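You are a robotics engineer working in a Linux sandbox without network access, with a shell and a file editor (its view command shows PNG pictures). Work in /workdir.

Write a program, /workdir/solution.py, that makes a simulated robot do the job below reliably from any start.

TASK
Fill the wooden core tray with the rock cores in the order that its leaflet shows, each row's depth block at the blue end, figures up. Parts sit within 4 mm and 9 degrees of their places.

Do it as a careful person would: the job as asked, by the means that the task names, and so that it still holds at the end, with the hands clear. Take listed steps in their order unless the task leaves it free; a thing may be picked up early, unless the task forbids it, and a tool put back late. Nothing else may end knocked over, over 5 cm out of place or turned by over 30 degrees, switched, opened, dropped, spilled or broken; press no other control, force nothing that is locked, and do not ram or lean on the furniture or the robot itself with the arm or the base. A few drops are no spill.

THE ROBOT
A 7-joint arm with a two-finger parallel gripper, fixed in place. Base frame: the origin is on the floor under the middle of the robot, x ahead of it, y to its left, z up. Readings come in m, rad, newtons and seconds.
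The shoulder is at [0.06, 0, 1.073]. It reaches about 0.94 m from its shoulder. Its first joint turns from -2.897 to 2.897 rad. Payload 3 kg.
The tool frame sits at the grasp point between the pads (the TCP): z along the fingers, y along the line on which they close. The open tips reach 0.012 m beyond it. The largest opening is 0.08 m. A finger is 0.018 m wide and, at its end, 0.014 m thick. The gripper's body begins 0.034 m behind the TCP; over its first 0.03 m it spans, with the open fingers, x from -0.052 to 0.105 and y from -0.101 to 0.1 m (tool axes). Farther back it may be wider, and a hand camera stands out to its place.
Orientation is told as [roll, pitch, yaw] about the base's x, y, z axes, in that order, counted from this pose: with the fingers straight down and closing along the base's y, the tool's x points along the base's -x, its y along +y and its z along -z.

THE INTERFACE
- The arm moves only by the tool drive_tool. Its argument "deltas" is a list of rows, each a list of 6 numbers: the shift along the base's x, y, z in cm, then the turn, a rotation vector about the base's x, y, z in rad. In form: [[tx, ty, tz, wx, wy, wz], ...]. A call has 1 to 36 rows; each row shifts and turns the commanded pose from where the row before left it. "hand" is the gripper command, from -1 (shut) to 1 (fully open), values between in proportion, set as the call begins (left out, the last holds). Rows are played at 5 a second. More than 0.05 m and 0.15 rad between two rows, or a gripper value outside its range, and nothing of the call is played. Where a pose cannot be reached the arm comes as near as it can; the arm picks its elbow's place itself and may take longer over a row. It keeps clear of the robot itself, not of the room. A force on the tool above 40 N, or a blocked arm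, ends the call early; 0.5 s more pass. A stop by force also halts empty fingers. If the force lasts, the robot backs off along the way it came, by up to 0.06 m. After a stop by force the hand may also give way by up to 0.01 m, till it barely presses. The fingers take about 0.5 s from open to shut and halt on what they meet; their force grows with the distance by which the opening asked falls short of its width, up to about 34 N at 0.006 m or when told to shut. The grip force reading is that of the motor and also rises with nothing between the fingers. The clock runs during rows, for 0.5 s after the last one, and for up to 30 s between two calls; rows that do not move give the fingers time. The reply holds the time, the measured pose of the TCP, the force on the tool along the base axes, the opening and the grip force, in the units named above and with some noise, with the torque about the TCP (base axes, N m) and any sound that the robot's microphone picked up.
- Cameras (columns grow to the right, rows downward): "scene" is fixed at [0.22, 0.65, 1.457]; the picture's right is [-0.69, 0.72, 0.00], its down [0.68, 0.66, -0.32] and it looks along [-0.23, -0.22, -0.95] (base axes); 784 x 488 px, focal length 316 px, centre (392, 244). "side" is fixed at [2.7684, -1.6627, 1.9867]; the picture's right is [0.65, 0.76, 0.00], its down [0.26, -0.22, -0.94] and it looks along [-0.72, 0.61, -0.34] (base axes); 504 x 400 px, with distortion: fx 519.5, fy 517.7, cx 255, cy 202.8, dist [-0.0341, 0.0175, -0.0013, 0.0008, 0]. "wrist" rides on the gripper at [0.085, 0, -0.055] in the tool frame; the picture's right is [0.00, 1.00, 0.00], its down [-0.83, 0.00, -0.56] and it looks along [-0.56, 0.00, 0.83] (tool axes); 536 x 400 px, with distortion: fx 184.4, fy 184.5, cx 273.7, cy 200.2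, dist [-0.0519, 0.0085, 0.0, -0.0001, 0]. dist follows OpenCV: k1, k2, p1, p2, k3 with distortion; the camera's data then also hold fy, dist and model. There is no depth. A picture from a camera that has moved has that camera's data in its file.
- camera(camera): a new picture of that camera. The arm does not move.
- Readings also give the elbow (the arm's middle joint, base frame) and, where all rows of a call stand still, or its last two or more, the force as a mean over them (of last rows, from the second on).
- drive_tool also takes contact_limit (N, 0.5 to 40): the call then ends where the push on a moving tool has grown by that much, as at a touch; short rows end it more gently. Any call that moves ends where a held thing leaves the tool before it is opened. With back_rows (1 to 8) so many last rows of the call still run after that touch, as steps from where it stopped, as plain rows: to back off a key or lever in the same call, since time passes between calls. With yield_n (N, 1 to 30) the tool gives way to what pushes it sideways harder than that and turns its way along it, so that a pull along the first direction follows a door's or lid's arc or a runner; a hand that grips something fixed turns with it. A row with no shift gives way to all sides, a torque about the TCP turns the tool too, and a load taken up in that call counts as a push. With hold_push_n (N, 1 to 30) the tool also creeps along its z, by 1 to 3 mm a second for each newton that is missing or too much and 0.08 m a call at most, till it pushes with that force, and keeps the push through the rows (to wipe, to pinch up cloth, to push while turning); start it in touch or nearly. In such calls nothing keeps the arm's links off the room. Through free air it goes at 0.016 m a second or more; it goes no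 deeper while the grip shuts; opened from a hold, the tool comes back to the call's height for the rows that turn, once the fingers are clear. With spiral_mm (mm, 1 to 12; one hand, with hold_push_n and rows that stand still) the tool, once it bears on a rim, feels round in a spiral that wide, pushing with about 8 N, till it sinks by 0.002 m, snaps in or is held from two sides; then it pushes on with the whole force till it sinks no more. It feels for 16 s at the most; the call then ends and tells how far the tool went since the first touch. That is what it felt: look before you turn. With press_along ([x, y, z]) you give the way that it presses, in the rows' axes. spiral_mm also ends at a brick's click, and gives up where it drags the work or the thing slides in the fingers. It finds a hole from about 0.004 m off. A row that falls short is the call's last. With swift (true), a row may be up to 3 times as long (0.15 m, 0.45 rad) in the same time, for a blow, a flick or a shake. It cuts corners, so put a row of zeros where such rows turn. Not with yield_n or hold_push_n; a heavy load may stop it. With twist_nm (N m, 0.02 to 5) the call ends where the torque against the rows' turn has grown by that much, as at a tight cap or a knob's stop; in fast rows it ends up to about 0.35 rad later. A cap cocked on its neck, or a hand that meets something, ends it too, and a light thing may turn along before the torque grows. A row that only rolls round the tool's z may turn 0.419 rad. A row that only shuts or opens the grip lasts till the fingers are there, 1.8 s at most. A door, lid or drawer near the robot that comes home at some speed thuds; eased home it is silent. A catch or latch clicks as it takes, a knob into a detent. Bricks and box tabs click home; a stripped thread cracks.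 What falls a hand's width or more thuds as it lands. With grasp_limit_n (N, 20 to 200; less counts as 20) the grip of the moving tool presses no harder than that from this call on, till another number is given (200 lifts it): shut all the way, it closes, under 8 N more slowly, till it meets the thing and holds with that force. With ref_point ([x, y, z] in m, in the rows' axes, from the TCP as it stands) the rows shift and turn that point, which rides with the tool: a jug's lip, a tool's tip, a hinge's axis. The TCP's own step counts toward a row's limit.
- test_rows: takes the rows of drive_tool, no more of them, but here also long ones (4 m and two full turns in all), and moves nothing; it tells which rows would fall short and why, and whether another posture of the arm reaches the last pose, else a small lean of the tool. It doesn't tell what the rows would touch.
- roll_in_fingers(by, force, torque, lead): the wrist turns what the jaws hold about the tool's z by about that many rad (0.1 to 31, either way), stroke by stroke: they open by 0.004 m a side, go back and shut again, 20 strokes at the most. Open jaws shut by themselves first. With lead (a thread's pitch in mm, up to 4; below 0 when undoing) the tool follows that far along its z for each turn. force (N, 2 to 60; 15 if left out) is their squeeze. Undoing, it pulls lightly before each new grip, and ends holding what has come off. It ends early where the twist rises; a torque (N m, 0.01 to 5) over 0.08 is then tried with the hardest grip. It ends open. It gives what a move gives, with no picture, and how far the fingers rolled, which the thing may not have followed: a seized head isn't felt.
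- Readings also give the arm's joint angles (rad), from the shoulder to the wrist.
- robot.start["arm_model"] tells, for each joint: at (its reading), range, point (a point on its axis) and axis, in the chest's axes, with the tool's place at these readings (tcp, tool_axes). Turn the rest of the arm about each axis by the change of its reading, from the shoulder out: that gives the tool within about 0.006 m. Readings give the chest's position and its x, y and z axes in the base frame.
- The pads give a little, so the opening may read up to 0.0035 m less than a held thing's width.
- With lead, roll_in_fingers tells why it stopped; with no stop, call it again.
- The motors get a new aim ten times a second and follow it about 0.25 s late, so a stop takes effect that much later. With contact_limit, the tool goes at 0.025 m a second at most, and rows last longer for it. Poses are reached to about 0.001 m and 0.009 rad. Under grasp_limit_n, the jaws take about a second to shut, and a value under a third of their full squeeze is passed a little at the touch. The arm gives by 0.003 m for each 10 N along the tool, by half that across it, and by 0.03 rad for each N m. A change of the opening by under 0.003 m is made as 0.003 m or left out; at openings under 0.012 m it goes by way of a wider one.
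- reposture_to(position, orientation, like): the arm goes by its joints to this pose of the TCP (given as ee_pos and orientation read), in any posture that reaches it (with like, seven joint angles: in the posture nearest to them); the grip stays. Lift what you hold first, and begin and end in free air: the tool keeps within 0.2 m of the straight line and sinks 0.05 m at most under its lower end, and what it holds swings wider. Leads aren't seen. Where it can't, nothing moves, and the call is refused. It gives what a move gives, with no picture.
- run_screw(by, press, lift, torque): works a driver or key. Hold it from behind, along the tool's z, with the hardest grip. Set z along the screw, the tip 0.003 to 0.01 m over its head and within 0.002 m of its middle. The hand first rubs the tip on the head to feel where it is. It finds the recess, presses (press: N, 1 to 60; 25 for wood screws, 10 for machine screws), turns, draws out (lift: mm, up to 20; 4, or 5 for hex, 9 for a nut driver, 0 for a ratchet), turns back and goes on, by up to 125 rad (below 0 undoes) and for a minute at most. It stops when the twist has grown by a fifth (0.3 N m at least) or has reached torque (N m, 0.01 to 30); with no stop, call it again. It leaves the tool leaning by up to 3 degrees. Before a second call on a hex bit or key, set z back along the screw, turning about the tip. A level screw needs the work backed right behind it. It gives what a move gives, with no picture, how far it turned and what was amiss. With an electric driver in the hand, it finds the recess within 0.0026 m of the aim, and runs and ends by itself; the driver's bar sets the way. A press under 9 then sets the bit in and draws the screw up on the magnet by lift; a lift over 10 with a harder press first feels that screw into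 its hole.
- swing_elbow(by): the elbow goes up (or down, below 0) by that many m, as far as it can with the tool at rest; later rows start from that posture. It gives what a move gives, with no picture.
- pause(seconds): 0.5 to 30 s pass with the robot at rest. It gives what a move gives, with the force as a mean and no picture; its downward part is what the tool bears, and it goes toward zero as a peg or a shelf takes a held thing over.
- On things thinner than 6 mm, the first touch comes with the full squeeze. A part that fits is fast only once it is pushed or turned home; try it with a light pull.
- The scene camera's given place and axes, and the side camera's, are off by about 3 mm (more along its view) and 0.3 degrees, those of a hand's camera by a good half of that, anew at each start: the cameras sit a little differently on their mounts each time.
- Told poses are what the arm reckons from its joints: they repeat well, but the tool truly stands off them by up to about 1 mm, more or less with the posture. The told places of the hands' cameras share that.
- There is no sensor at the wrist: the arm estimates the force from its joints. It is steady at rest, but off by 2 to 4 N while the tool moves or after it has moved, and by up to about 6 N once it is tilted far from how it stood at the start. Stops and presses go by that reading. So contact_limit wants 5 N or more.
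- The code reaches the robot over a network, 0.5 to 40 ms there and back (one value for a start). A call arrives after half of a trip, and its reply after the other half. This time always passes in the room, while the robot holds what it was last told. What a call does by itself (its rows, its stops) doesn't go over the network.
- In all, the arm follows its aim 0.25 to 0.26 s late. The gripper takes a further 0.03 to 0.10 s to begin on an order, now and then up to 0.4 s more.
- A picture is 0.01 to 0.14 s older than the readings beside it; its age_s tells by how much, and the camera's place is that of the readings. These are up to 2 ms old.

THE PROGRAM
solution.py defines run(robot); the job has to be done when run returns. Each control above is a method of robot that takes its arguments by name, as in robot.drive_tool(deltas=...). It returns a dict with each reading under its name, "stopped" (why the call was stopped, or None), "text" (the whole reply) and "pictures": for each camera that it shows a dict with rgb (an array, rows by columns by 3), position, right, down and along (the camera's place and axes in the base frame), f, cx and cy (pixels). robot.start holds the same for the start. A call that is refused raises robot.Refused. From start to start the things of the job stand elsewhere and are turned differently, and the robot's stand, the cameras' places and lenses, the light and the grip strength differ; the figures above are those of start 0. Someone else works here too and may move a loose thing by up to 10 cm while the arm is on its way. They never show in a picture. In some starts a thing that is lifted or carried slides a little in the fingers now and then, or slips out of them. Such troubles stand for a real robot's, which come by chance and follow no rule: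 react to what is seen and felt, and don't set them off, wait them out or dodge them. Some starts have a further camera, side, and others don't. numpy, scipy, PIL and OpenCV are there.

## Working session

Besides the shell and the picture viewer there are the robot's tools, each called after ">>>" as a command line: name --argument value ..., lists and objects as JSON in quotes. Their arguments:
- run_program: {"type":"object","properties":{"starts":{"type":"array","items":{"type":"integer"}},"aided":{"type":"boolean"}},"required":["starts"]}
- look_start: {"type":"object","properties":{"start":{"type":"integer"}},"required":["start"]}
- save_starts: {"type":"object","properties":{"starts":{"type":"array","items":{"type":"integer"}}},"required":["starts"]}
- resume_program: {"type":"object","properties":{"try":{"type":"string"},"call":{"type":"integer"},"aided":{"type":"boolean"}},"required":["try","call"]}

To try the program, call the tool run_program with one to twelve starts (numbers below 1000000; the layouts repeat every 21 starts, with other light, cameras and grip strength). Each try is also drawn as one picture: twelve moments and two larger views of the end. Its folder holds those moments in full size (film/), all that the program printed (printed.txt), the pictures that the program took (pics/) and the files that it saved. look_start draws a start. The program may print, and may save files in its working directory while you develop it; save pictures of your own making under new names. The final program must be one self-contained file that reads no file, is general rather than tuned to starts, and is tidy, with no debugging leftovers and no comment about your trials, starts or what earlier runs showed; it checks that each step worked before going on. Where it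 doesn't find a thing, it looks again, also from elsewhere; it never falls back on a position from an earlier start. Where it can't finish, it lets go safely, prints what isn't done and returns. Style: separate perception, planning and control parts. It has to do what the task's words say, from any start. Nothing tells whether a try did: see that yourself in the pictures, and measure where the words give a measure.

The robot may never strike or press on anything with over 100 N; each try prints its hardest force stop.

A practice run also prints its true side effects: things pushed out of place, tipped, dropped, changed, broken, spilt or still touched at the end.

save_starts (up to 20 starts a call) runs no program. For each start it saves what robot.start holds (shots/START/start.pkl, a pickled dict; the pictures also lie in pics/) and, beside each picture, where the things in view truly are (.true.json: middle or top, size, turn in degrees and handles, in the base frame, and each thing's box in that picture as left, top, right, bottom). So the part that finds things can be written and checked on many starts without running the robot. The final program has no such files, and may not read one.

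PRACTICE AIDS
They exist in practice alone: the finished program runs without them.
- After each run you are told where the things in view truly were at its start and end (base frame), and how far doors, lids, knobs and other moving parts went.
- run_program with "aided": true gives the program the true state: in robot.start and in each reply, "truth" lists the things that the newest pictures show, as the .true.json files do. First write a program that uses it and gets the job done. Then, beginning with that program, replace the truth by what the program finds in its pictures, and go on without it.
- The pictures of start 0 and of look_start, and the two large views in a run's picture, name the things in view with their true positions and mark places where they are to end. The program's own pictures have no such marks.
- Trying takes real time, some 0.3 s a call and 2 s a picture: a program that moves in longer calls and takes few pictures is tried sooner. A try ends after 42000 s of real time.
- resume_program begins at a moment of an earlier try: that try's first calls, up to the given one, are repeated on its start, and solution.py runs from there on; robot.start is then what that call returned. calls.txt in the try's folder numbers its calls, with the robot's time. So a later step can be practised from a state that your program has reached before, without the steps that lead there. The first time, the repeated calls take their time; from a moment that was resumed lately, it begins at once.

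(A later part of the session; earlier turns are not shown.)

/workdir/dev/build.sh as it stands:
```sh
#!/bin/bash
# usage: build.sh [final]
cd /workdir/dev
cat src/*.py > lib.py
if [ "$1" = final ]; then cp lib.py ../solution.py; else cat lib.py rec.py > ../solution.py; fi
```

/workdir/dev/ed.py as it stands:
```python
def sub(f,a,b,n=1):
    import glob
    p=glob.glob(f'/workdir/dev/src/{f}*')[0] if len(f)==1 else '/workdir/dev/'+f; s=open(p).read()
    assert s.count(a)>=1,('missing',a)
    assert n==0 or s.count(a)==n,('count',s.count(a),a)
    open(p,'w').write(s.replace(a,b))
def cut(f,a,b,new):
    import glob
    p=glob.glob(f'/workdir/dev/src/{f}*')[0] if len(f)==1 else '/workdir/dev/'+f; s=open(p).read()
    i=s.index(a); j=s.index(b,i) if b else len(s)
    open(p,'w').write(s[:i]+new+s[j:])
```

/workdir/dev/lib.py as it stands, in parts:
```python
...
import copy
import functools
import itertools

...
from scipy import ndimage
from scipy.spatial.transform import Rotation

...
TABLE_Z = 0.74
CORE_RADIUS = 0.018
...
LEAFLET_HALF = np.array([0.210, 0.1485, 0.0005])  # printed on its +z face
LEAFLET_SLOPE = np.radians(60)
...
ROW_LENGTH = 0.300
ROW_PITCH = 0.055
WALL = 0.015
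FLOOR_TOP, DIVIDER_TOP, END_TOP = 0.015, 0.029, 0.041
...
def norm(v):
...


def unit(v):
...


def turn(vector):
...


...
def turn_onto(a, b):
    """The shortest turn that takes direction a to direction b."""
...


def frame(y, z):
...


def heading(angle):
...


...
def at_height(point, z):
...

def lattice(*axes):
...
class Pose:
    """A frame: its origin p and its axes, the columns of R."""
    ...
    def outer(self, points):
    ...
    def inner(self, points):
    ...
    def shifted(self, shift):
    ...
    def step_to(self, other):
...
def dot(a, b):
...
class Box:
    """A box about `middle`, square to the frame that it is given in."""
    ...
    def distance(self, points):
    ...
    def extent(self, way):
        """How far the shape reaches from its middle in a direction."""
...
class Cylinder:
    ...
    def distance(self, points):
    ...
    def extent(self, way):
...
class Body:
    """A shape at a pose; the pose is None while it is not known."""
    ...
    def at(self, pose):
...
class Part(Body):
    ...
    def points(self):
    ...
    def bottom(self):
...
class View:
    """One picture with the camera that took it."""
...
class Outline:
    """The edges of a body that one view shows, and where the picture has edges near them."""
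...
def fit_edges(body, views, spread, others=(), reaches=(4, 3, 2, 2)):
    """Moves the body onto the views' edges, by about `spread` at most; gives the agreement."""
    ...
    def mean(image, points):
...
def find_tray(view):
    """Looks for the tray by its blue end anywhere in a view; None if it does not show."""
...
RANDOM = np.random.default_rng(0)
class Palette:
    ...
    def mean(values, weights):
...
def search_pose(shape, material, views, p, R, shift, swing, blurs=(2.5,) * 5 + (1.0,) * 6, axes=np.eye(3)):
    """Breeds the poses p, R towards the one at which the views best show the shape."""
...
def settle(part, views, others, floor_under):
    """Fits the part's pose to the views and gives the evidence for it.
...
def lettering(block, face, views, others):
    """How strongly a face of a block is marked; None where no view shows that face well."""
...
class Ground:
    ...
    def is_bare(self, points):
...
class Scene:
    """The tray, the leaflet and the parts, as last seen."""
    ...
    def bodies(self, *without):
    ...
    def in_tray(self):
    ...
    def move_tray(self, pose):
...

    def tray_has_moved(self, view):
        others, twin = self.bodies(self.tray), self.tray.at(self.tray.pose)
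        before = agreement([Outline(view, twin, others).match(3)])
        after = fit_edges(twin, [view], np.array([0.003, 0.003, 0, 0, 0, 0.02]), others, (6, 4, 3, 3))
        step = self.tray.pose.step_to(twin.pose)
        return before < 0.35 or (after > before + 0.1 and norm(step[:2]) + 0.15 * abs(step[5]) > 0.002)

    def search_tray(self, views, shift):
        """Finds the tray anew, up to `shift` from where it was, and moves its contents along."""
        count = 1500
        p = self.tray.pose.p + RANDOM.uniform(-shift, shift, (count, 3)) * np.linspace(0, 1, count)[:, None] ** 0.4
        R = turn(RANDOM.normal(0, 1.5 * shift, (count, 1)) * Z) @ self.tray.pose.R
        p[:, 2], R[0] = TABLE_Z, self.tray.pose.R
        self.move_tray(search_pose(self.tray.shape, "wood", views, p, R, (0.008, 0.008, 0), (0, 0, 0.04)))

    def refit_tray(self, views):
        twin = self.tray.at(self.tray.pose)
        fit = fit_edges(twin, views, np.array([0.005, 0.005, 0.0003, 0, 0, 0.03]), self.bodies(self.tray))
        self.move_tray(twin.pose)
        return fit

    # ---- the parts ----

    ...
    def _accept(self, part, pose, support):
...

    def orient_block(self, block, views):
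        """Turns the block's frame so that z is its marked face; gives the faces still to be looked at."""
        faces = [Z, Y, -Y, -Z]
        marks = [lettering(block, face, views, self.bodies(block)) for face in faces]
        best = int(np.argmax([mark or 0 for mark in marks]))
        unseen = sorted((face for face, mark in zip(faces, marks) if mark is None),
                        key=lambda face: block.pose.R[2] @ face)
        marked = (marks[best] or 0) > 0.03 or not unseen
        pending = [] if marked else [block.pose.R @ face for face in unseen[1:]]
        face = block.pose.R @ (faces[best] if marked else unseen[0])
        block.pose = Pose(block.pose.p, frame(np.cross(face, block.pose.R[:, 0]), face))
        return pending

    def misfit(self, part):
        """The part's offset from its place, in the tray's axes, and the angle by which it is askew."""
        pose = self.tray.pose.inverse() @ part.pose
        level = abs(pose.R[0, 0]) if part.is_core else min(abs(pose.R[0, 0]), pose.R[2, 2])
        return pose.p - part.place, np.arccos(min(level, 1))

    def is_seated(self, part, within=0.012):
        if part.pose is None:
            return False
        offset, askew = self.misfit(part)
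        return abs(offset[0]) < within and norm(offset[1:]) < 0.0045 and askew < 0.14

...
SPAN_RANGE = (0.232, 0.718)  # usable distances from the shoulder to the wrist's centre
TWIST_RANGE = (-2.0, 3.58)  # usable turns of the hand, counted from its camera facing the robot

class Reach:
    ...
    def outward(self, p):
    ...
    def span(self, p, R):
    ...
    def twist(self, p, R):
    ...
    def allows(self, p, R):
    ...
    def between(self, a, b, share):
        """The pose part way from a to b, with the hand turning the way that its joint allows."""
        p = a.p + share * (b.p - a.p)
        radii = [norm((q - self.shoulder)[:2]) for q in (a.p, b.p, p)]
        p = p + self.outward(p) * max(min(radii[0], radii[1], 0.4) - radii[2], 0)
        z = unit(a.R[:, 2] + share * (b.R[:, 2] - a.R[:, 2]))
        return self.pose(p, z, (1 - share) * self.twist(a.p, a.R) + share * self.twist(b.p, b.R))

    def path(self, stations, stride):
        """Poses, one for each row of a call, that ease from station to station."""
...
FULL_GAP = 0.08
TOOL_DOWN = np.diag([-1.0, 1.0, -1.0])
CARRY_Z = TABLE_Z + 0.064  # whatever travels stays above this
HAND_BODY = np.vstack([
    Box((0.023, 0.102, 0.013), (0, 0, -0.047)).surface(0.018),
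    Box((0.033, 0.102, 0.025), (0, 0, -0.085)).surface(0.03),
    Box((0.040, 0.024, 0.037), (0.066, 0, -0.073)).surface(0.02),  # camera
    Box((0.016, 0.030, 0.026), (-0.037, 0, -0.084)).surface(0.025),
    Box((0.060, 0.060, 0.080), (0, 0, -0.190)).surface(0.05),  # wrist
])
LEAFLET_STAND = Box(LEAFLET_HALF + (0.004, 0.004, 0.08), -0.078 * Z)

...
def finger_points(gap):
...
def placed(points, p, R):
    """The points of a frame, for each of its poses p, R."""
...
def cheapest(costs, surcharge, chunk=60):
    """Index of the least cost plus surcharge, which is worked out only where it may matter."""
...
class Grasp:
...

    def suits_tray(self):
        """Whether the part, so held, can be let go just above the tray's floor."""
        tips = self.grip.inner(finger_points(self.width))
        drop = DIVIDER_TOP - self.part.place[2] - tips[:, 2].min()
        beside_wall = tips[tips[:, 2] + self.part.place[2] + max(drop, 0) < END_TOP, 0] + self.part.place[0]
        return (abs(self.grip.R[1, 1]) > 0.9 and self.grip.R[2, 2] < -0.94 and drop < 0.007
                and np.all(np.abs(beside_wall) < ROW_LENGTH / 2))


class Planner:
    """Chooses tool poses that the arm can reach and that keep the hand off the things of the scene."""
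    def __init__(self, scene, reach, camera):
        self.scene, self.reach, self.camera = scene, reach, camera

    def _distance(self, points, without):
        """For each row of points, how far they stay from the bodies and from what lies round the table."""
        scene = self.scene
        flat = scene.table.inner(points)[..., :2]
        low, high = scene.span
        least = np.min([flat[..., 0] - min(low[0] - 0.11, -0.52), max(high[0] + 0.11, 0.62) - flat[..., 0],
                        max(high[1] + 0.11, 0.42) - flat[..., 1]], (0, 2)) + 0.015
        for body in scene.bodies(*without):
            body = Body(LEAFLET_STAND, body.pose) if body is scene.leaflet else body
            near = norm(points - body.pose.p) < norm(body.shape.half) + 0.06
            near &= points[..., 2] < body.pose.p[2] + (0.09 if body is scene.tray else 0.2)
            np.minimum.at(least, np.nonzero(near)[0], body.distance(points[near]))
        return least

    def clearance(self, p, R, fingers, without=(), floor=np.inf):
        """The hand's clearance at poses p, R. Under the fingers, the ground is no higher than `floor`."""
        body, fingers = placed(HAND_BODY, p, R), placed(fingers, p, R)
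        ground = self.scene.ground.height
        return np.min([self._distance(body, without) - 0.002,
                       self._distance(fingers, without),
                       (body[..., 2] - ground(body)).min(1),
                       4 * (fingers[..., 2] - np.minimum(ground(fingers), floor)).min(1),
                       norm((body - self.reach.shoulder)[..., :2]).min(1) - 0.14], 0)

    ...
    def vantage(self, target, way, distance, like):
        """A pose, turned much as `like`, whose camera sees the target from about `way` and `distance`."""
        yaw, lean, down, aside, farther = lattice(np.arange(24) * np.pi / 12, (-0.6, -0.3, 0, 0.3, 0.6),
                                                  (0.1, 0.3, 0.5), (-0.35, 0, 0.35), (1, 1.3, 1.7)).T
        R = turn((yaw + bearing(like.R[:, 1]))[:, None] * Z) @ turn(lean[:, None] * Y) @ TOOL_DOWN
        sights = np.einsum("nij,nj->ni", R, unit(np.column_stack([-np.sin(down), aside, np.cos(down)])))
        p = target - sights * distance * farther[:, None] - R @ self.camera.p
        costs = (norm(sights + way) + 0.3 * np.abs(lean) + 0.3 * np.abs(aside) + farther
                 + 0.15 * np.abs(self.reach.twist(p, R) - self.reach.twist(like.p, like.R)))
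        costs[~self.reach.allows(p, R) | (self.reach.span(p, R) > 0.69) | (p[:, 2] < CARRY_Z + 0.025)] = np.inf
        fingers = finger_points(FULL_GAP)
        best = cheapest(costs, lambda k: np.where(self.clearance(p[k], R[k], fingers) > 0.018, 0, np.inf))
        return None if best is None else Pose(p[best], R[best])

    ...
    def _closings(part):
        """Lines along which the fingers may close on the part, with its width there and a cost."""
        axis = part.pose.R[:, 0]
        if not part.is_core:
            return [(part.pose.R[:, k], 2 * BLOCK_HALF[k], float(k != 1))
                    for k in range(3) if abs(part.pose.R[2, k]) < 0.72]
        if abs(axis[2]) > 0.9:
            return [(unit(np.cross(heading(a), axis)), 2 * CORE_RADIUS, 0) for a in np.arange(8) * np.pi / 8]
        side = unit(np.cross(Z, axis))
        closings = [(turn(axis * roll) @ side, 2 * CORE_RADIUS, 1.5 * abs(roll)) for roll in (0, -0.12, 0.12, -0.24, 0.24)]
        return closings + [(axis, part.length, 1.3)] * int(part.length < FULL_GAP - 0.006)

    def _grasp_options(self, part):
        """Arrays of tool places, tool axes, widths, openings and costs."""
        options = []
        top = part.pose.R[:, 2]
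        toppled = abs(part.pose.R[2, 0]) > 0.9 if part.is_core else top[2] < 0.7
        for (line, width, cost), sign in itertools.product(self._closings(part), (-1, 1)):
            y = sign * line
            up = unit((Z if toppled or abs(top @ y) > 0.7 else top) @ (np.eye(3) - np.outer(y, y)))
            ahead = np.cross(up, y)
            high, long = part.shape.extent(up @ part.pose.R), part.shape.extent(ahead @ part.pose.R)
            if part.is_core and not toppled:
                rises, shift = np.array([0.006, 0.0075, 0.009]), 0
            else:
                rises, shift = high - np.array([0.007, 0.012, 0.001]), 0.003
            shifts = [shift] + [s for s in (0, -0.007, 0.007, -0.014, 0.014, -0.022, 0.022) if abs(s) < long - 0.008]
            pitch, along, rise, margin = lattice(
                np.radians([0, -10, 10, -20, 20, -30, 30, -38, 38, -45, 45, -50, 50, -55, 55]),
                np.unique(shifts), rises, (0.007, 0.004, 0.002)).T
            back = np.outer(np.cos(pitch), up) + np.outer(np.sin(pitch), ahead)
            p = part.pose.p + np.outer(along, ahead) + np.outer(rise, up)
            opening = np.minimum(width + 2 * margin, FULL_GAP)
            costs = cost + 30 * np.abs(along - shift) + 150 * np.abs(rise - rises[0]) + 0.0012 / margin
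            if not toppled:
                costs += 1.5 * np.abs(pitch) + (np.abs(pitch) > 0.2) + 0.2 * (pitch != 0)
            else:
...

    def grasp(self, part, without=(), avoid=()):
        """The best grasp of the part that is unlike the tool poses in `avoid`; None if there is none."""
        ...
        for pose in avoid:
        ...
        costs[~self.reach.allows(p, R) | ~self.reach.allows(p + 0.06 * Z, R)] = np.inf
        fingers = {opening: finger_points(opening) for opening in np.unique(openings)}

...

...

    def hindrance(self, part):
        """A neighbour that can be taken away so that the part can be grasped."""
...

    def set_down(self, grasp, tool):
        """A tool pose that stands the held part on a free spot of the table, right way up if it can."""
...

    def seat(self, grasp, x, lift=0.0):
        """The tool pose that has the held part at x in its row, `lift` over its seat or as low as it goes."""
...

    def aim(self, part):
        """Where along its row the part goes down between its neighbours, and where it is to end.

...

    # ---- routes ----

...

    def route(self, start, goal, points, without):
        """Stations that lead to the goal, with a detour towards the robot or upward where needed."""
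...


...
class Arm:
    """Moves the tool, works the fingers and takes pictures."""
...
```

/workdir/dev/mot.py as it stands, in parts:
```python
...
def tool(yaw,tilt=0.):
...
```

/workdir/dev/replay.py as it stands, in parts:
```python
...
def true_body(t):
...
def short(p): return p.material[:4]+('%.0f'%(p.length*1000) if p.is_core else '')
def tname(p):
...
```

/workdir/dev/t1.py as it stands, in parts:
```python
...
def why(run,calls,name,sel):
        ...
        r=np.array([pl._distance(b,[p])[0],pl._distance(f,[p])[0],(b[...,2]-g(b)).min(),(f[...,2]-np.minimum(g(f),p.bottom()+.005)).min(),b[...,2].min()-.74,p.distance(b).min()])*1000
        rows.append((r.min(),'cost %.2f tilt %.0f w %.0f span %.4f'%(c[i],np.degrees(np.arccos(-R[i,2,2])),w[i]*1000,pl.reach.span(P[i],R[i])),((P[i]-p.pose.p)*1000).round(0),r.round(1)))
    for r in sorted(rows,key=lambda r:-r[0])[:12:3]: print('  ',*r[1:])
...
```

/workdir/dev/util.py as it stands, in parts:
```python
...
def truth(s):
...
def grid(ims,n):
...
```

```bash
cd /workdir/dev && python - <<'E'
from ed import *
cut('g','    def tray_has_moved(','    def refit_tray(','''    def tray_has_moved(self, view):
        others, twin = self.bodies(self.tray), self.tray.at(self.tray.pose)
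        if len(Outline(view, twin, others).points) < 80:
            return False
        fit = fit_edges(twin, [view], np.array([0.001, 0.001, 0, 0, 0, 0.007]), others, (6, 4, 3, 3))
        step = self.tray.pose.step_to(twin.pose)
        return fit < 0.6 or max(abs(step[0]), abs(step[1]), 0.12 * abs(step[5])) > 0.0017

    def search_tray(self, views, shift):
        """Finds the tray anew, up to `shift` from where it was, and moves its contents along."""
        count = 1500
        p = self.tray.pose.p + RANDOM.uniform(-shift, shift, (count, 3)) * np.linspace(0, 1, count)[:, None] ** 0.4
        R = turn(RANDOM.normal(0, 1.5 * shift, (count, 1)) * Z) @ self.tray.pose.R
        p[:, 2], R[0] = TABLE_Z, self.tray.pose.R
        found = search_pose(self.tray.shape, "wood", views, p, R, (0.008, 0.008, 0), (0, 0, 0.04))
        found.p[2] = self.tray.pose.p[2]
        mix_ups = [sign * step for sign in (-1, 1) for step in (WALL * X, WALL * Y, ROW_PITCH * Y)]
        twins = [self.tray.at(pose) for pose in [found, self.tray.pose] + [found @ Pose(step) for step in mix_ups]]
        spread = np.array([0.005, 0.005, 0, 0, 0, 0.03])
        self.move_tray(max(twins, key=lambda twin: fit_edges(twin, views, spread, self.bodies(self.tray))).pose)

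''')
cut('g','    def orient_block(','    def misfit(','''    def orient_block(self, block, views):
        """Turns the block's frame so that z is its marked face; gives the faces still to be looked at."""
        faces, others = [Z, Y, -Y, -Z], self.bodies(block)
        marks = [lettering(block, face, views, others) for face in faces]
        best = int(np.argmax([mark or 0 for mark in marks]))
        unseen = sorted((face for face, mark in zip(faces, marks) if mark is None),
                        key=lambda face: round(block.pose.R[2] @ face) - 0.5 * face[2])
        marked = (marks[best] or 0) > 0.06 or not unseen
        face = faces[best] if marked else unseen[0]
        pending = [] if marked else [block.pose.R @ other for other in unseen[1:]]
        if face is not Z:
            block.pose = block.pose @ Pose(R=frame(np.cross(face, X), face))
            settle(block, views, others, self.floor_under)
        return pending

''')
cut('g','    def is_seated(',None,'''    def is_seated(self, part, within=0.012, askew_by=0.35):
        """Whether the part lies on the floor of its row, near its place."""
        if part.pose is None:
            return False
        offset, askew = self.misfit(part)
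        return abs(offset[0]) < within and abs(offset[1]) < 0.008 and abs(offset[2]) < 0.004 and askew < askew_by

    def is_placed(self, part):
        return self.is_seated(part, 0.0026, 0.12)

    def strays(self, part):
        """Other parts that lie about in the tray near the part's place."""
        place = self.tray.pose.outer(part.place)
        return [other for other in self.in_tray()
                if other is not part and not self.is_seated(other) and other.distance(place) < part.length / 2 + 0.03]

    def room_for(self, part):
        """Lowest and highest x in its row at which the part clears the seated parts."""
        low, high = -np.inf, np.inf
        for other in self.parts:
            if other is not part and other.place[1] == part.place[1] and self.is_seated(other):
                x, apart = self.tray.pose.inner(other.pose.p)[0], (part.length + other.length) / 2
                low, high = (max(low, x + apart), high) if x < part.place[0] else (low, min(high, x - apart))
        return low, high
''')

# ---- reach
sub('h','''        return self.pose(p, z, (1 - share) * self.twist(a.p, a.R) + share * self.twist(b.p, b.R))
''','''        pose = self.pose(p, z, (1 - share) * self.twist(a.p, a.R) + share * self.twist(b.p, b.R))
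        return pose.shifted(-self.outward(p) * max(self.span(pose.p, pose.R) - SPAN_RANGE[1], 0))
''')

# ---- planner
sub('i','''    def suits_tray(self):''','''    def upper_side(self):
        """The side of the part, in the tool's axes, that is to be up when it is set down."""
        sides = np.vstack([self.grip.R.T, -self.grip.R.T])
        return sides[2] if sides[2, 2] < -0.68 else sides[sides[:, 2].argmin()]

    def is_a_gain(self):
        """Whether the part, so held, can go into the tray or be stood on another side."""
        return self.suits_tray() or self.upper_side() @ self.tool.R[2] < 0.5

    def suits_tray(self):''')
sub('i','''        self.scene, self.reach, self.camera = scene, reach, camera
''','''        self.scene, self.reach, self.camera = scene, reach, camera
        self.failures = []  # tool poses at which something went wrong

    def _handicap(self, p, R):
        """The cost of poses p, R that are out of reach, nearly so, or like ones that have failed."""
        costs = 60 * np.maximum(self.reach.span(p, R) - 0.705, 0)
        costs += 5 * np.maximum(np.abs(self.reach.twist(p, R) - np.mean(TWIST_RANGE)) - 2.65, 0)
        for pose in self.failures:
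            costs += 1.5 * (np.einsum("nij,ij->n", R, pose.R) > 2.9) * (norm(p - pose.p) < 0.04)
        return np.where(self.reach.allows(p, R), costs, np.inf)
''')
sub('i','''                 + 0.15 * np.abs(self.reach.twist(p, R) - self.reach.twist(like.p, like.R)))
        costs[~self.reach.allows(p, R) | (self.reach.span(p, R) > 0.69) | (p[:, 2] < CARRY_Z + 0.025)] = np.inf
''','''                 + 0.15 * np.abs(self.reach.twist(p, R) - self.reach.twist(like.p, like.R)) + self._handicap(p, R))
        costs[(self.reach.span(p, R) > 0.69) | (p[:, 2] < CARRY_Z + 0.035)] = np.inf
''')
sub('i','''        closings = [(turn(axis * roll) @ side, 2 * CORE_RADIUS, 1.5 * abs(roll)) for roll in (0, -0.12, 0.12, -0.24, 0.24)]
''','''        closings = [(turn(axis * roll) @ side, 2 * CORE_RADIUS, 1.5 * abs(roll) + 6 * roll ** 2)
                    for roll in np.linspace(-0.4, 0.4, 9)]
''')
sub('i','np.radians([0, -10, 10, -20, 20, -30, 30, -38, 38, -45, 45, -50, 50, -55, 55]),\n                np.unique(shifts)','np.radians(np.arange(-55, 56, 5)), np.unique(shifts)')
sub('i','np.array([0.007, 0.012, 0.001]), 0.003','np.array([0.007, 0.012, 0.004, 0.001]), 0.003')
cut('i','    def grasp(self','        fingers = {opening','''    def grasp(self, part, without=()):
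        """The best grasp of the part; None if there is none."""
        p, R, widths, openings, costs = self._grasp_options(part)
        costs += self._handicap(p, R) + 0.03 * np.abs(self.reach.twist(p, R) - 1.2)
        costs[~self.reach.allows(p + 0.06 * Z, R) | (p[:, 2] + (R[:, 2] @ HAND_BODY.T).min(1) < TABLE_Z)] = np.inf
''')
cut('i','    def set_down(','    def seat(','''    def _free_spots(self, part, near):
        """Bare spots of the table, and a cost for how cramped and how far from `near` each is."""
        scene = self.scene
        spots = scene.ground.grid[::3, ::3].reshape(-1, 3)
        flat, radius = scene.table.inner(spots)[:, :2], norm((spots - self.reach.shoulder)[:, :2])
        inside = np.minimum(flat - scene.span[0], scene.span[1] - flat).min(1) - 0.02 * part.is_core
        usable = (inside > 0) & (radius > 0.3) & (radius < 0.74) & scene.ground.is_bare(spots)
        spots = spots[usable]
        room = self._distance(spots[:, None] + 0.02 * Z, [part])
        costs = (norm(spots - near) + norm(spots - scene.tray.pose.p) + 40 * np.maximum(0.06 - room, 0)
                 + 15 * np.maximum(0.04 - inside[usable], 0) + 4 * np.maximum(0.42 - radius[usable], 0))
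        return spots[room > 0.025], costs[room > 0.025]

    def set_down(self, grasp, tool):
        """A tool pose that stands the held part on a free spot from which the next grasp is a gain."""
        scene, part, grip, up = self.scene, grasp.part, grasp.grip, grasp.upper_side()
        spots, spot_costs = self._free_spots(part, tool.p)
        pitch = np.arctan2(up[0], -up[2])
        leans = np.unique(np.minimum((0, 0.1, 0.2, 0.28), abs(pitch)))  # from which the part drops level
        spot, yaw, lean = lattice(np.arange(len(spots)), np.arange(16) * np.pi / 8, leans).T
        spot, upright = spot.astype(int), scene.table.R @ turn(yaw[:, None] * Z) @ TOOL_DOWN
        R = upright @ turn((pitch - np.sign(pitch) * lean)[:, None] * Y)
        p = spots[spot] + part.shape.extent((R @ grip.R)[:, 2])[:, None] * Z - R @ grip.p
        costs = (spot_costs[spot] + 5 * lean + self._handicap(p, R) + self._handicap(p + 0.07 * Z, R)
                 + 0.1 * np.abs(self.reach.twist(p, R) - self.reach.twist(tool.p, tool.R)))
        fingers = finger_points(min(grasp.width + 0.014, FULL_GAP))

        def surcharge(k):
            load = placed(grasp.load(), p[k], R[k])
            around = load + 0.012 * unit(load - load.mean(1, keepdims=True))
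            hand = self.clearance(p[k] + 0.002 * Z, R[k], fingers, [part])
            return (np.where(hand > 0.003, 100 * np.maximum(0.012 - hand, 0), np.inf)
                    + 150 * np.maximum(0.03 - self._distance(load, [part]), 0)
                    + 10 * np.mean(~scene.ground.is_bare(around), 1))

        choices = []
        while len(choices) < 15 and (best := cheapest(costs, surcharge)) is not None:
            choices.append(Pose(p[best], R[best]))
            rest = upright[best] @ turn(pitch * Y) @ grip.R
            sequel = self.grasp(part.at(Pose(spots[spot[best]] + part.shape.extent(rest[2]) * Z, rest)), [part])
            if sequel and sequel.is_a_gain():
                return choices[-1]
            costs[(norm(p - p[best]) < 0.1) & (np.cos(yaw - yaw[best]) > 0.9)] = np.inf
        return next(iter(choices), None)

''')
cut('i','    def aim(','    # ---- routes','''    def lowering(self, grasp, nudge):
        """Tool poses that take the held part down into its row, `nudge` off where it would go.

        It goes down well clear of what is next to it and is then moved along the row, shoving on a
        neighbour that is a little in its way. It ends a little towards the blue end, which leaves
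        room for the row's last core."""
        part, clear = grasp.part, 0.004
        low, high = self.scene.room_for(part)
        wall = (ROW_LENGTH - part.length) / 2
        x = np.clip(low + 0.0005, part.place[0] - 0.0008, part.place[0])
        x = np.clip(x, -wall + 0.0015, wall - 0.0015) + nudge
        entry = np.clip(np.clip(x, -wall + clear, wall - clear), low + clear, high - clear)
        if high - low < 2 * clear:
            entry = (low + high) / 2 + nudge
        lift = END_TOP - FLOOR_TOP + 0.003 if abs(entry) > wall - clear + 0.001 else 0.017
        return [self.seat(grasp, *station) for station in ((entry, 0.044), (entry, lift), (x, lift), (x, 0))]

''')
cut('i','    def route(',None,'''    def route(self, start, goal, points):
        """Stations that lead to the goal, with a detour towards the robot or upward where needed."""
        routes, table = [], self.scene.table
        detours = ((0, 0), (0, 0.02), (0.05, 0), (0.1, 0), (0.05, 0.04), (0.16, 0.01), (0, 0.07),
                   (0.1, 0.07), (0.22, 0.03), (0.16, 0.12), (0.05, 0.25))
        for (back, up), upright in itertools.product(detours, (False, True)):
            vias = [end.shifted(up * Z - np.clip(table.inner(end.p)[1] + 0.04, 0, back) * table.R[:, 1])
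                    for end in (start, goal)]
            if upright:
                middle = self.reach.between(*vias, 0.5)
                vias.insert(1, self.reach.pose(middle.p, -Z, self.reach.twist(middle.p, middle.R)))
            stations = [via for via in vias if min(norm(via.p - start.p), norm(via.p - goal.p)) > 0] + [goal]
            poses = [start] + self.reach.path([start, *stations], 0.02)
            p, R = np.array([pose.p for pose in poses]), np.array([pose.R for pose in poses])
            room = self.clearance(p, R, points)
            least = room.min() - 0.006 * (not self.reach.allows(p[2:-1], R[2:-1]).all())
            if least == room.min() >= min(0.009, room[0] - 0.001, room[-1] - 0.001):
                return stations
            routes.append((min(least, 0.006), stations))
        return max(routes, key=lambda route: route[0])[1]
''')
sub('a','import functools\n','')
E
./build.sh
cat > plan.py <<'E'
from replay import *
import time,os
def layout(s):
    st=util.load(s); arm=Arm(type('R',(),{'start':st})); S=Scene()
    f=f'/tmp/tray{s}.pkl'
    if not os.path.exists(f): t=find_tray(View(st['pictures']['scene'])); pickle.dump(t and (t.p,t.R),open(f,'wb'))
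    t=pickle.load(open(f,'rb'))
    if t is None: return None,None
    S.tray.pose=S.table=Pose(*t); T=util.truth(s)
    S.leaflet=Body(Box(LEAFLET_HALF),S.table@Pose((0,.28,.132),turn(X*LEAFLET_SLOPE)))
    S.ground.bare[:]=True
    for p in S.parts:
        if tname(p) in T:
            S._accept(p,true_body(T[tname(p)]).pose,1)
            if p.pose.p[2]>.763: S.ground.bare[(np.abs(p.pose.inner(S.ground.grid)[...,:2])<(.07,.05)).all(-1)]=False
    if min(Body(LEAFLET_STAND,S.leaflet.pose).distance(p.points()).min() for p in S.parts if p.pose)<.03: S.leaflet=None
    return S,Planner(S,arm.reach,arm.camera)
def gs(g,P): return g and '%s t%.0f r%.0f w%.0f o%.0f tw%.1f %s'%(short(g.part),np.degrees(np.arccos(min(1,-g.tool.R[2,2]))),np.degrees(np.arcsin(g.tool.R[2,1])),g.width*1e3,g.opening*1e3,P.reach.twist(g.tool.p,g.tool.R),'D' if g.suits_tray() else 'G' if g.is_a_gain() else '-')
def chain(S,P,p):
    out=[]
    for k in range(5):
        g=P.grasp(p); out.append(gs(g,P))
        if g is None:
            h=P.hindrance(p); out.append('hind '+str(h and short(h))); return False,out
        if g.suits_tray(): return True,out
        t=P.set_down(g,g.tool)
        if t is None: out.append('no spot'); return False,out
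        q=t@g.grip; up=q.R[2]; lv=np.eye(3)[np.abs(up).argmax()]*np.sign(up); out.append('down %s lean%.0f'%(np.round(S.table.inner(q.p)[:2],2),np.degrees(np.arccos(min(1,up@lv)))))
        R=q.R@turn_onto(lv,up); p.pose=Pose(at_height(q.p,TABLE_Z+p.shape.extent(R[2])),R)
    return False,out
if __name__=='__main__':
  for s in range(21):
    S,P=layout(s)
    if S is None: print(s,'no tray'); continue
    t0=time.time()
    for p in S.parts:
        if p.pose is None: continue
        r=norm((p.pose.p-P.reach.shoulder)[:2]); ok,o=chain(S,P,p)
        if len(o)>1 or not ok: print(s,short(p),'%.3f'%r,ok,*o,sep=' | ')
        p.pose=S.tray.pose@Pose(p.place)
    print(s,'time %.1f'%(time.time()-t0),end='; ')
E
python plan.py
```

```text
0 time 2.8; 1 time 2.4; 2 time 2.5; 3 | schi48 | 0.884 | True | schi48 t35 r0 w36 o50 tw3.3 - | down [-0.38 -0.  ] lean0 | schi48 t0 r0 w36 o50 tw0.2 D
3 | gnei52 | 0.875 | True | gnei52 t30 r-17 w36 o44 tw1.8 - | down [-0.25  0.09] lean0 | gnei52 t0 r-0 w36 o50 tw1.9 D
3 time 3.7; 4 | basa68 | 0.877 | False | None | hind gran40
4 time 4.2; 5 time 2.5; 6 | red | 0.465 | True | red t0 r-0 w18 o32 tw0.2 - | down [-0.05 -0.17] lean0 | red t0 r0 w36 o50 tw1.9 D
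6 time 3.1; 7 | gnei52 | 0.849 | True | gnei52 t25 r0 w36 o50 tw0.4 - | down [-0.29  0.12] lean0 | gnei52 t0 r-0 w36 o50 tw0.2 D
7 time 3.1; 8 time 2.8; 9 | gnei52 | 0.879 | True | gnei52 t46 r-11 w36 o50 tw1.7 - | down [-0.24  0.07] lean0 | gnei52 t0 r-0 w36 o50 tw2.0 D
9 time 3.1; 10 time 2.5; 11 time 2.6; 12 time 2.5; 13 time 2.6; 14 time 2.6; 15 | gnei52 | 0.879 | True | gnei52 t45 r0 w52 o66 tw2.2 - | down [-0.12 -0.16] lean0 | gnei52 t0 r-0 w36 o50 tw0.8 D
15 time 3.0; 16 time 2.5; 17 | lime48 | 0.389 | True | lime48 t0 r0 w48 o62 tw2.8 - | down [-0.23  0.11] lean0 | lime48 t0 r-0 w36 o50 tw1.2 D
17 time 4.7; 18 | sand40 | 0.409 | True | sand40 t0 r-0 w40 o54 tw2.4 - | down [ 0.25 -0.13] lean0 | sand40 t0 r-0 w36 o50 tw0.7 D
18 time 3.4; 19 | yell | 0.502 | True | yell t0 r-0 w18 o32 tw0.2 - | down [-0.05 -0.15] lean0 | yell t0 r0 w36 o50 tw1.8 D
19 | gnei52 | 0.888 | True | gnei52 t45 r0 w36 o50 tw2.3 - | down [-0.08 -0.18] lean0 | gnei52 t0 r0 w36 o50 tw-0.3 D
19 time 3.4; 20 time 2.7; 
```

```bash
cd /workdir/dev && cat > p2.py <<'E'
from plan import *
S,P=layout(4); p=[q for q in S.parts if short(q)=='basa68'][0]
o=P.reach.outward(p.pose.p); print(p.pose.p, S.table.inner(p.pose.p),'axis vs radial',np.degrees(np.arctan2(np.cross(o,p.pose.R[:,0])[2],o@p.pose.R[:,0])))
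pp,R,w,op,c=P._grasp_options(p); sp=P.reach.span(pp,R); tw=P.reach.twist(pp,R); ok=P.reach.allows(pp,R); ok2=P.reach.allows(pp+.06*Z,R)
print(len(pp),(sp<.718).sum(),ok.sum(),(ok&ok2).sum())
k=np.nonzero((sp<.718)&(op-w<.005))[0]
fl=p.bottom()+.005
seen=set()
for i in k:
    key=(round(np.degrees(np.arccos(-R[i,2,2]))),round(np.degrees(np.arcsin(R[i,2,1]))),w[i],round(tw[i],1))
    if key in seen or R[i,2,0]<0: continue
    seen.add(key); f=finger_points(op[i])
    print(*key,'span %.4f'%sp[i],ok[i],ok2[i],'fing z %.4f body z %.4f'%(placed(f,pp[i:i+1],R[i:i+1])[...,2].min(),placed(HAND_BODY,pp[i:i+1],R[i:i+1])[...,2].min()), P.clearance(pp[i:i+1],R[i:i+1],f,(p,),fl).round(4))
E
python p2.py
```

```text
[0.934 0.079 0.766] [0.31061599 0.08291461 0.026     ] axis vs radial -72.15895823838956
27324 438 303 303
41 -23 0.036 1.4 span 0.7176 True True fing z 0.7452 body z 0.7467 [-0.031]
37 -23 0.036 1.4 span 0.7168 True True fing z 0.7440 body z 0.7483 [-0.0361]
37 -23 0.036 1.5 span 0.7168 True True fing z 0.7467 body z 0.7511 [-0.025]
33 -23 0.036 1.5 span 0.7160 True True fing z 0.7442 body z 0.7512 [-0.0352]
30 -23 0.036 1.6 span 0.7159 True True fing z 0.7445 body z 0.7540 [-0.0338]
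27 -23 0.036 1.7 span 0.7167 True True fing z 0.7450 body z 0.7566 [-0.0321]
25 -23 0.036 1.8 span 0.7175 True True fing z 0.7469 body z 0.7603 [-0.0245]
55 0 0.068 -2.3 span 0.6964 False False fing z 0.7572 body z 0.7619 [-0.0093]
50 0 0.068 3.9 span 0.6968 False False fing z 0.7569 body z 0.7687 [-0.0041]
45 0 0.068 3.8 span 0.6986 False False fing z 0.7567 body z 0.7755 [-0.0017]
40 0 0.068 3.7 span 0.7019 False False fing z 0.7565 body z 0.7824 [0.0022]
35 0 0.068 3.6 span 0.7070 False False fing z 0.7566 body z 0.7867 [0.0069]
30 0 0.068 3.6 span 0.7139 False True fing z 0.7567 body z 0.7899 [0.0121]
```

```bash
cd /workdir/dev && python - <<'E'
from ed import *
sub('i','''        return closings + [(axis, part.length, 1.3)] * int(part.length < FULL_GAP - 0.006)
''','''        if part.length < FULL_GAP - 0.006:
            closings += [(turn(Z * yaw) @ axis, part.length, 1.3 + 8 * abs(yaw)) for yaw in (0, -0.13, 0.13)]
        return closings
''')
sub('h','(-2.0, 3.58)','(-2.04, 3.61)')
E
./build.sh; cat > p3.py <<'E'
from plan import *
import collections,sys
S,P=layout(4); print(chain(S,P,[q for q in S.parts if short(q)=='basa68'][0]))
rng=np.random.default_rng(int(sys.argv[1])); C=collections.Counter(); tm=[]
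for n in range(int(sys.argv[2])):
    s=int(rng.integers(21)); S,P=layout(s); kind=rng.choice(['flat','flat','side','down','stand']); where=rng.choice(['table','table','tray'])
    p=S.parts[rng.integers(3) if kind!='stand' else rng.choice([4,7,9,12,13,15])]
    if p.pose is None: continue
    for q in S.parts[:S.parts.index(p)]: q.pose=S.tray.pose@Pose(q.place)
    R0={'flat':turn(Y*np.pi/2),'side':turn(X*np.pi/2),'down':turn(X*np.pi),'stand':turn(Y*np.pi/2)}[kind]; h=p.shape.extent(R0[2]); p0=p.pose.p
    for k in range(100):
        if where=='table': p.pose=Pose(at_height(p0+rng.normal(0,.04,3),TABLE_Z+h),turn(Z*rng.uniform(0,6.3))@R0)
        else: p.pose=S.tray.pose@Pose((np.clip(p.place[0]+rng.normal(0.02,.03),-.13,.13),ROW_PITCH*rng.integers(-1,2),FLOOR_TOP+h),turn(Z*(np.pi/2*rng.integers(4) if kind!='stand' else 0))@R0)
        if min(b.distance(p.points()).min() for b in S.bodies(p))>-.0002 and (where=='tray' or S.ground.is_bare(p.points()).all()) and S.table.inner(p.pose.p)[1]>-.24: break
    else: continue
    at=np.round(S.table.inner(p.pose.p)[:2],3); fz=np.round(S.table.R.T@p.pose.R[:,2],1); t0=time.time(); ok,o=chain(S,P,p); tm.append(time.time()-t0); C[str(kind),str(where),(len(o)+1)//2 if ok else 'fail']+=1
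    if not ok or n<6: print(s,kind,where,at,fz,*o,sep=' | ')
print(sorted(C.items(),key=str),np.percentile(tm,[50,90,100]))
E
python p3.py 0 90
```

```text
Still running in the background as job /tmp/bash_jobs.1000/6246f763f601 (pid 3339).
```

```bash
cat /tmp/bash_jobs.1000/6246f763f601/stdout /tmp/bash_jobs.1000/6246f763f601/stderr | cut -c1-230 | head -50; tail -1 /tmp/bash_jobs.1000/6246f763f601/stdout
```

```text
(True, ['basa68 t30 r0 w68 o80 tw3.4 -', 'down [ 0.24 -0.06] lean0', 'basa68 t0 r-0 w36 o50 tw1.5 D'])
17 | down | table | [-0.044 -0.135] | [ 0. -0. -1.] | yell t50 r0 w36 o50 tw1.1 G | down [ 0.28 -0.15] lean16 | yell t55 r0 w36 o50 tw0.6 G | down [ 0.28 -0.15] lean11 | yell t0 r0 w36 o50 tw0.7 D
10 | down | tray | [-0.13  -0.055] | [ 0.  0. -1.] | whit t55 r0 w36 o40 tw-1.4 G | down [-0.03 -0.17] lean16 | whit t50 r-0 w36 o50 tw0.9 G | down [-0.15 -0.17] lean11 | whit t0 r0 w36 o50 tw0.4 D
1 | flat | table | [ 0.087 -0.152] | [ 0.1 -1.   0. ] | red t0 r-0 w36 o50 tw0.1 - | down [0.03 0.16] lean0 | red t0 r-0 w36 o50 tw0.3 - | down [-0.08  0.18] lean0 | red t55 r0 w36 o50 tw-1.1 G | down [0.01 0.18] lean11 | red t0 r
5 | down | tray | [-0.13   0.055] | [-0.  0. -1.] | red t55 r-0 w18 o32 tw-1.4 G | down [-0.09 -0.15] lean11 | red t50 r0 w18 o32 tw-0.9 G | down [-0.09 -0.15] lean16 | red t0 r0 w36 o50 tw0.8 D
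7 | down | tray | [-0.13   0.055] | [ 0. -0. -1.] | red t55 r0 w18 o32 tw-1.4 G | down [-0.02 -0.15] lean11 | red t50 r0 w18 o32 tw-0.8 G | down [-0.02 -0.15] lean16 | red t0 r-0 w36 o50 tw0.4 D
18 | flat | table | [ 0.003 -0.158] | [0.6 0.8 0. ] | whit t0 r-0 w36 o50 tw2.6 - | down [ 0.04 -0.16] lean0 | whit t50 r0 w36 o50 tw-1.2 G | down [ 0.07 -0.16] lean16 | whit t0 r0 w36 o50 tw2.3 D
14 | flat | tray | [-0.13   0.055] | [ 1. -0.  0.] | None | hind None
12 | flat | tray | [-0.111  0.   ] | [1. 0. 0.] | None | hind yell
14 | flat | tray | [-0.126 -0.055] | [-1.  0.  0.] | None | hind yell
9 | flat | tray | [-0.13   0.055] | [1. 0. 0.] | None | hind None
4 | flat | tray | [-0.125  0.055] | [0. 1. 0.] | None | hind yell
13 | down | table | [ 0.036 -0.152] | [ 0. -0. -1.] | red t55 r0 w36 o50 tw1.1 G | no spot
2 | flat | tray | [-0.13  0.  ] | [0. 1. 0.] | None | hind None
7 | flat | tray | [-0.128 -0.055] | [0. 1. 0.] | None | hind yell
13 | flat | table | [-0.014 -0.139] | [-0.8  0.6  0. ] | yell t0 r0 w36 o50 tw0.6 - | down [-0.07 -0.15] lean0 | yell t0 r0 w36 o50 tw0.7 - | down [-0.07 -0.15] lean0 | yell t0 r0 w36 o50 tw0.7 - | down [-0.07 -0.15] lean0 | yell 
[(('down', 'table', 'fail'), 1), (('down', 'table', 3), 6), (('down', 'table', 4), 1), (('down', 'tray', 3), 7), (('down', 'tray', 4), 1), (('flat', 'table', 'fail'), 1), (('flat', 'table', 2), 2), (('flat', 'table', 3), 19), (('f
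[(('down', 'table', 'fail'), 1), (('down', 'table', 3), 6), (('down', 'table', 4), 1), (('down', 'tray', 3), 7), (('down', 'tray', 4), 1), (('flat', 'table', 'fail'), 1), (('flat', 'table', 2), 2), (('flat', 'table', 3), 19), (('flat', 'table', 4), 2), (('flat', 'tray', 'fail'), 7), (('flat', 'tray', 2), 1), (('flat', 'tray', 3), 2), (('side', 'table', 2), 5), (('side', 'table', 3), 7), (('side', 'tray', 2), 2), (('side', 'tray', 3), 4), (('stand', 'table', 2), 14), (('stand', 'tray', 2), 7)] [ 3.5788188  15.99102945 60.83672976]
```

```bash
cd /workdir/dev && python - <<'E'
from ed import *
sub('i','''    def is_a_gain(self):
        """Whether the part, so held, can go into the tray or be stood on another side."""
        return self.suits_tray() or self.upper_side() @ self.tool.R[2] < 0.5
''','''    def sequel(self):
        """In the tool's frame, the grasp that rights the part once it is set down; None if it needs none."""
        up, (axis, _, top) = self.upper_side(), self.grip.R.T
        if up @ top > 0.5:
            return None
        aside = axis if up @ top < -0.5 else top
        back = np.cos(STEEPEST) * up + np.sin(STEEPEST) * aside
        return Pose(self.grip.p + up * self.part.shape.extent(up @ self.grip.R), frame(np.cross(up, aside), -back))
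''')
sub('i','CARRY_Z = TABLE_Z + 0.064  # whatever travels stays above this\n','''CARRY_Z = TABLE_Z + 0.064  # whatever travels stays above this
STEEPEST = np.radians(55)  # the hand leans no farther
WORK_AREA = np.array([(-0.56, -0.23), (0.62, 0.42)])  # of the table, in the tray's frame at the start
''')
sub('i','np.radians(np.arange(-55, 56, 5))','np.linspace(-STEEPEST, STEEPEST, 23)')
sub('i','0.2 * (pitch != 0)','0.2 * (np.abs(pitch) > 0.01)')
cut('i','    def _free_spots(','    def seat(','''    def _free_spots(self, part, near, wanted):
        """Bare spots of the table, and a cost for how far each is from `near` and from having the room wanted."""
        scene = self.scene
        spots = scene.ground.grid[::3, ::3].reshape(-1, 3)
        flat, radius = scene.table.inner(spots)[:, :2], norm((spots - self.reach.shoulder)[:, :2])
        inside = np.minimum(flat - WORK_AREA[0], WORK_AREA[1] - flat).min(1) - 0.02 * (1 + part.is_core)
        usable = (inside > 0) & (radius > 0.3) & (radius < 0.74) & scene.ground.is_bare(spots)
        spots = spots[usable]
        room = self._distance(spots[:, None] + 0.02 * Z, [part], wanted)
        costs = (norm(spots - near) + norm(spots - scene.tray.pose.p) + 2.5 * np.maximum(1 - room / wanted, 0)
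                 + 15 * np.maximum(0.04 - inside[usable], 0) + 4 * np.maximum(0.42 - radius[usable], 0))
        return spots[room > 0.025], costs[room > 0.025]

    def set_down(self, grasp, tool):
        """A tool pose that stands the held part on a free spot, right way up or ready to be righted."""
        scene, part, grip = self.scene, grasp.part, grasp.grip
        up, sequel = grasp.upper_side(), grasp.sequel()
        pitch = np.arctan2(up[0], -up[2])
        spots, spot_costs = self._free_spots(part, tool.p, 0.12 if sequel or abs(pitch) > 0.5 else 0.06)
        leans = np.unique(np.minimum((0, 0.1, 0.2, 0.28), abs(pitch)))  # from which the part drops level
        spot, yaw, lean = lattice(np.arange(len(spots)), np.arange(16) * np.pi / 8, leans).T
        spot, upright = spot.astype(int), scene.table.R @ turn(yaw[:, None] * Z) @ TOOL_DOWN

        def standing(R):
            return spots[spot] + part.shape.extent((R @ grip.R)[:, 2])[:, None] * Z - R @ grip.p, R

        p, R = standing(upright @ turn((pitch - np.sign(pitch) * lean)[:, None] * Y))
        tools = [(p, R)]
        if sequel:
            level_p, level_R = standing(upright @ turn(pitch * Y))
            tools.append((level_p + level_R @ sequel.p, level_R @ sequel.R))
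        costs = spot_costs[spot] + 5 * lean + 0.1 * np.abs(self.reach.twist(p, R) - self.reach.twist(tool.p, tool.R))
        costs += sum(self._handicap(at + lift * Z, axes) for at, axes in tools for lift in (0, 0.07))
        fingers = finger_points(min(grasp.width + 0.014, FULL_GAP))

        def surcharge(k):
            load = placed(grasp.load(), p[k], R[k])
            around = load + 0.012 * unit(load - load.mean(1, keepdims=True))
            hand = np.array([self.clearance(at[k] + 0.002 * Z, axes[k], fingers, [part]) for at, axes in tools])
            return (np.where(hand > 0.003, 100 * np.maximum(0.008 - hand, 0), np.inf).sum(0)
                    + 150 * np.maximum(0.03 - self._distance(load, [part]), 0)
                    + 10 * np.mean(~scene.ground.is_bare(around), 1))

        best = cheapest(costs, surcharge)
        return None if best is None else Pose(p[best], R[best])

    def drag(self, part):
        """Tool poses between which the shut fingers drag the part, by its top, away from what hems it in."""
        ways = [self.scene.tray.pose.R @ heading(angle) for angle in np.arange(16) * np.pi / 8]
        steps = np.array([0.025 * way for way in ways])
        moved = np.array([self._distance(part.points() + share * steps[:, None], [part]) for share in (0, 0.5, 1)])
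        steps = steps[moved.min(0) > min(moved[0, 0], 0) - 0.002]
        ends = part.pose.p + steps
        worth = (self._distance(at_height(part.pose.p, part.bottom() + 0.025) + steps[:, None], [part]).clip(0, 0.06)
                 - 0.1 * norm(ends - self.scene.tray.pose.p)
                 + [self.grasp(part.at(part.pose.shifted(step)), [part]) is not None for step in steps])
        yaw, lean = lattice(np.arange(16) * np.pi / 8, (0, 0.3, 0.6)).T
        R = self.scene.tray.pose.R @ turn(yaw[:, None] * Z) @ TOOL_DOWN @ turn(lean[:, None] * Y)
        fingers = finger_points(0)
        p = at_height(part.pose.p, 2 * part.pose.p[2] - part.bottom()) - np.outer((R[:, 2] @ fingers.T).min(1), Z)
        for step in steps[np.argsort(-worth)]:
            room = np.min([self.clearance(p + share * step, R, fingers, [part]) for share in (0, 0.5, 1)], 0)
            costs = self._handicap(p, R) + lean + np.where(room > 0, 100 * np.maximum(0.004 - room, 0), np.inf)
            if np.isfinite(costs.min()):
                start = Pose(p[costs.argmin()], R[costs.argmin()])
                return start, start.shifted(step)
        return None

''')
cut('i','    def _distance(','    def clearance(','''    def _distance(self, points, without, within=0.04):
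        """For each row of points, how far they stay from the bodies and from the walls round the table."""
        scene = self.scene
        flat = scene.table.inner(points)[..., :2]
        low, high = np.minimum(WORK_AREA[0], scene.span[0] - 0.11), np.maximum(WORK_AREA[1], scene.span[1] + 0.11)
        least = np.minimum(flat[..., 0] - low[0], (high - flat).min(-1)).min(1) + 0.015
        rows = np.broadcast_to(np.arange(len(points))[:, None], points.shape[:2])
        if scene.leaflet:
            least = np.minimum(least, Body(LEAFLET_STAND, scene.leaflet.pose).distance(points).min(1))
        bodies = scene.bodies(scene.leaflet, *without)
        low = points[..., 2] < max(body.pose.p[2] for body in bodies) + 0.05 + within
        points, rows = points[low], rows[low]
        for body in bodies:
            near = dot(points - body.pose.p, points - body.pose.p) < (norm(body.shape.half) + within) ** 2
            np.minimum.at(least, rows[near], body.distance(points[near]))
        return least

''')
sub('i','''        return np.where(self.reach.allows(p, R), costs, np.inf)
''','''        over_table = p[:, 2] + (R[:, 2] @ HAND_CORNERS.T).min(1) > TABLE_Z
        return np.where(self.reach.allows(p, R) & over_table, costs, np.inf)
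''')
sub('i',' | (p[:, 2] + (R[:, 2] @ HAND_BODY.T).min(1) < TABLE_Z)]',']')
sub('i','LEAFLET_STAND =','HAND_CORNERS = HAND_BODY[ConvexHull(HAND_BODY).vertices]\nLEAFLET_STAND =')
sub('a','from scipy.spatial.transform','from scipy.spatial import ConvexHull\nfrom scipy.spatial.transform')
sub('plan.py',"'G' if g.is_a_gain() else '-'","'G' if g.upper_side()@g.tool.R[2]<.5 else '-'")
sub('plan.py',"""            h=P.hindrance(p);""","""            d=P.drag(p)
            if d: out.append('drag %s'%np.round((d[1].p-d[0].p)@S.table.R,3)); p.pose=p.pose.shifted(d[1].p-d[0].p); continue
            h=P.hindrance(p);""")
sub('p3.py','if not ok or n<6','if not ok or len(o)>6 or None in o')
E
./build.sh; timeout 500 python p3.py 0 90 | cut -c1-330
```

```text
(True, ['basa68 t30 r0 w68 o80 tw3.4 -', 'down [ 0.24 -0.06] lean0', 'basa68 t0 r-0 w36 o50 tw1.5 D'])
14 | flat | tray | [-0.13   0.055] | [ 1. -0.  0.] | None | drag [ 0.025 -0.     0.   ] | yell t0 r-0 w38 o46 tw-0.3 - | down [-0.37 -0.2 ] lean0 | yell t55 r0 w36 o50 tw-1.5 G | down [-0.39 -0.18] lean11 | yell t0 r-0 w36 o50 tw1.9 D
12 | flat | tray | [-0.111  0.   ] | [1. 0. 0.] | None | drag [ 0.025 -0.     0.   ] | whit t0 r-0 w38 o46 tw-0.1 - | down [ 0.22 -0.2 ] lean0 | whit t55 r-0 w36 o50 tw-1.0 G | down [ 0.25 -0.2 ] lean11 | whit t0 r-0 w36 o50 tw2.4 D
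14 | flat | tray | [-0.126 -0.055] | [-1.  0.  0.] | None | drag [ 0.025 -0.     0.   ] | red t0 r0 w38 o52 tw-0.3 - | down [-0.35 -0.18] lean0 | red t55 r0 w36 o50 tw1.1 G | down [-0.43 -0.18] lean11 | red t0 r-0 w36 o50 tw0.6 D
9 | flat | tray | [-0.13   0.055] | [1. 0. 0.] | None | drag [ 0.025 -0.     0.   ] | yell t0 r-0 w38 o46 tw-0.2 - | down [ 0.24 -0.17] lean0 | yell t55 r-0 w36 o50 tw-1.4 G | down [ 0.24 -0.17] lean11 | yell t0 r-0 w36 o50 tw1.7 D
4 | flat | tray | [-0.125  0.055] | [0. 1. 0.] | None | drag [ 0.025 -0.     0.   ] | red t0 r0 w36 o50 tw0.2 - | down [-0.46  0.05] lean0 | red t55 r0 w36 o50 tw-1.2 G | down [-0.46  0.05] lean11 | red t0 r-0 w36 o50 tw0.9 D
13 | down | table | [ 0.036 -0.152] | [ 0. -0. -1.] | red t55 r0 w36 o50 tw1.1 G | no spot
2 | flat | tray | [-0.13  0.  ] | [0. 1. 0.] | None | drag [ 0.025 -0.     0.   ] | yell t0 r-0 w36 o44 tw2.7 - | down [0.23 0.18] lean0 | yell t55 r-0 w36 o50 tw-1.2 G | down [0.27 0.18] lean11 | yell t0 r-0 w36 o50 tw2.1 D
7 | flat | tray | [-0.128 -0.055] | [0. 1. 0.] | None | drag [ 0.025 -0.     0.   ] | red t0 r-0 w36 o50 tw2.7 - | down [0.33 0.21] lean0 | red t55 r0 w36 o50 tw-1.3 G | down [0.42 0.18] lean11 | red t0 r0 w36 o50 tw2.0 D
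[(('down', 'table', 'fail'), 1), (('down', 'table', 3), 7), (('down', 'tray', 3), 8), (('flat', 'table', 2), 2), (('flat', 'table', 3), 22), (('flat', 'tray', 2), 1), (('flat', 'tray', 3), 2), (('flat', 'tray', 4), 7), (('side', 'table', 2), 5), (('side', 'table', 3), 7), (('side', 'tray', 2), 2), (('side', 'tray', 3), 4), (('st
```

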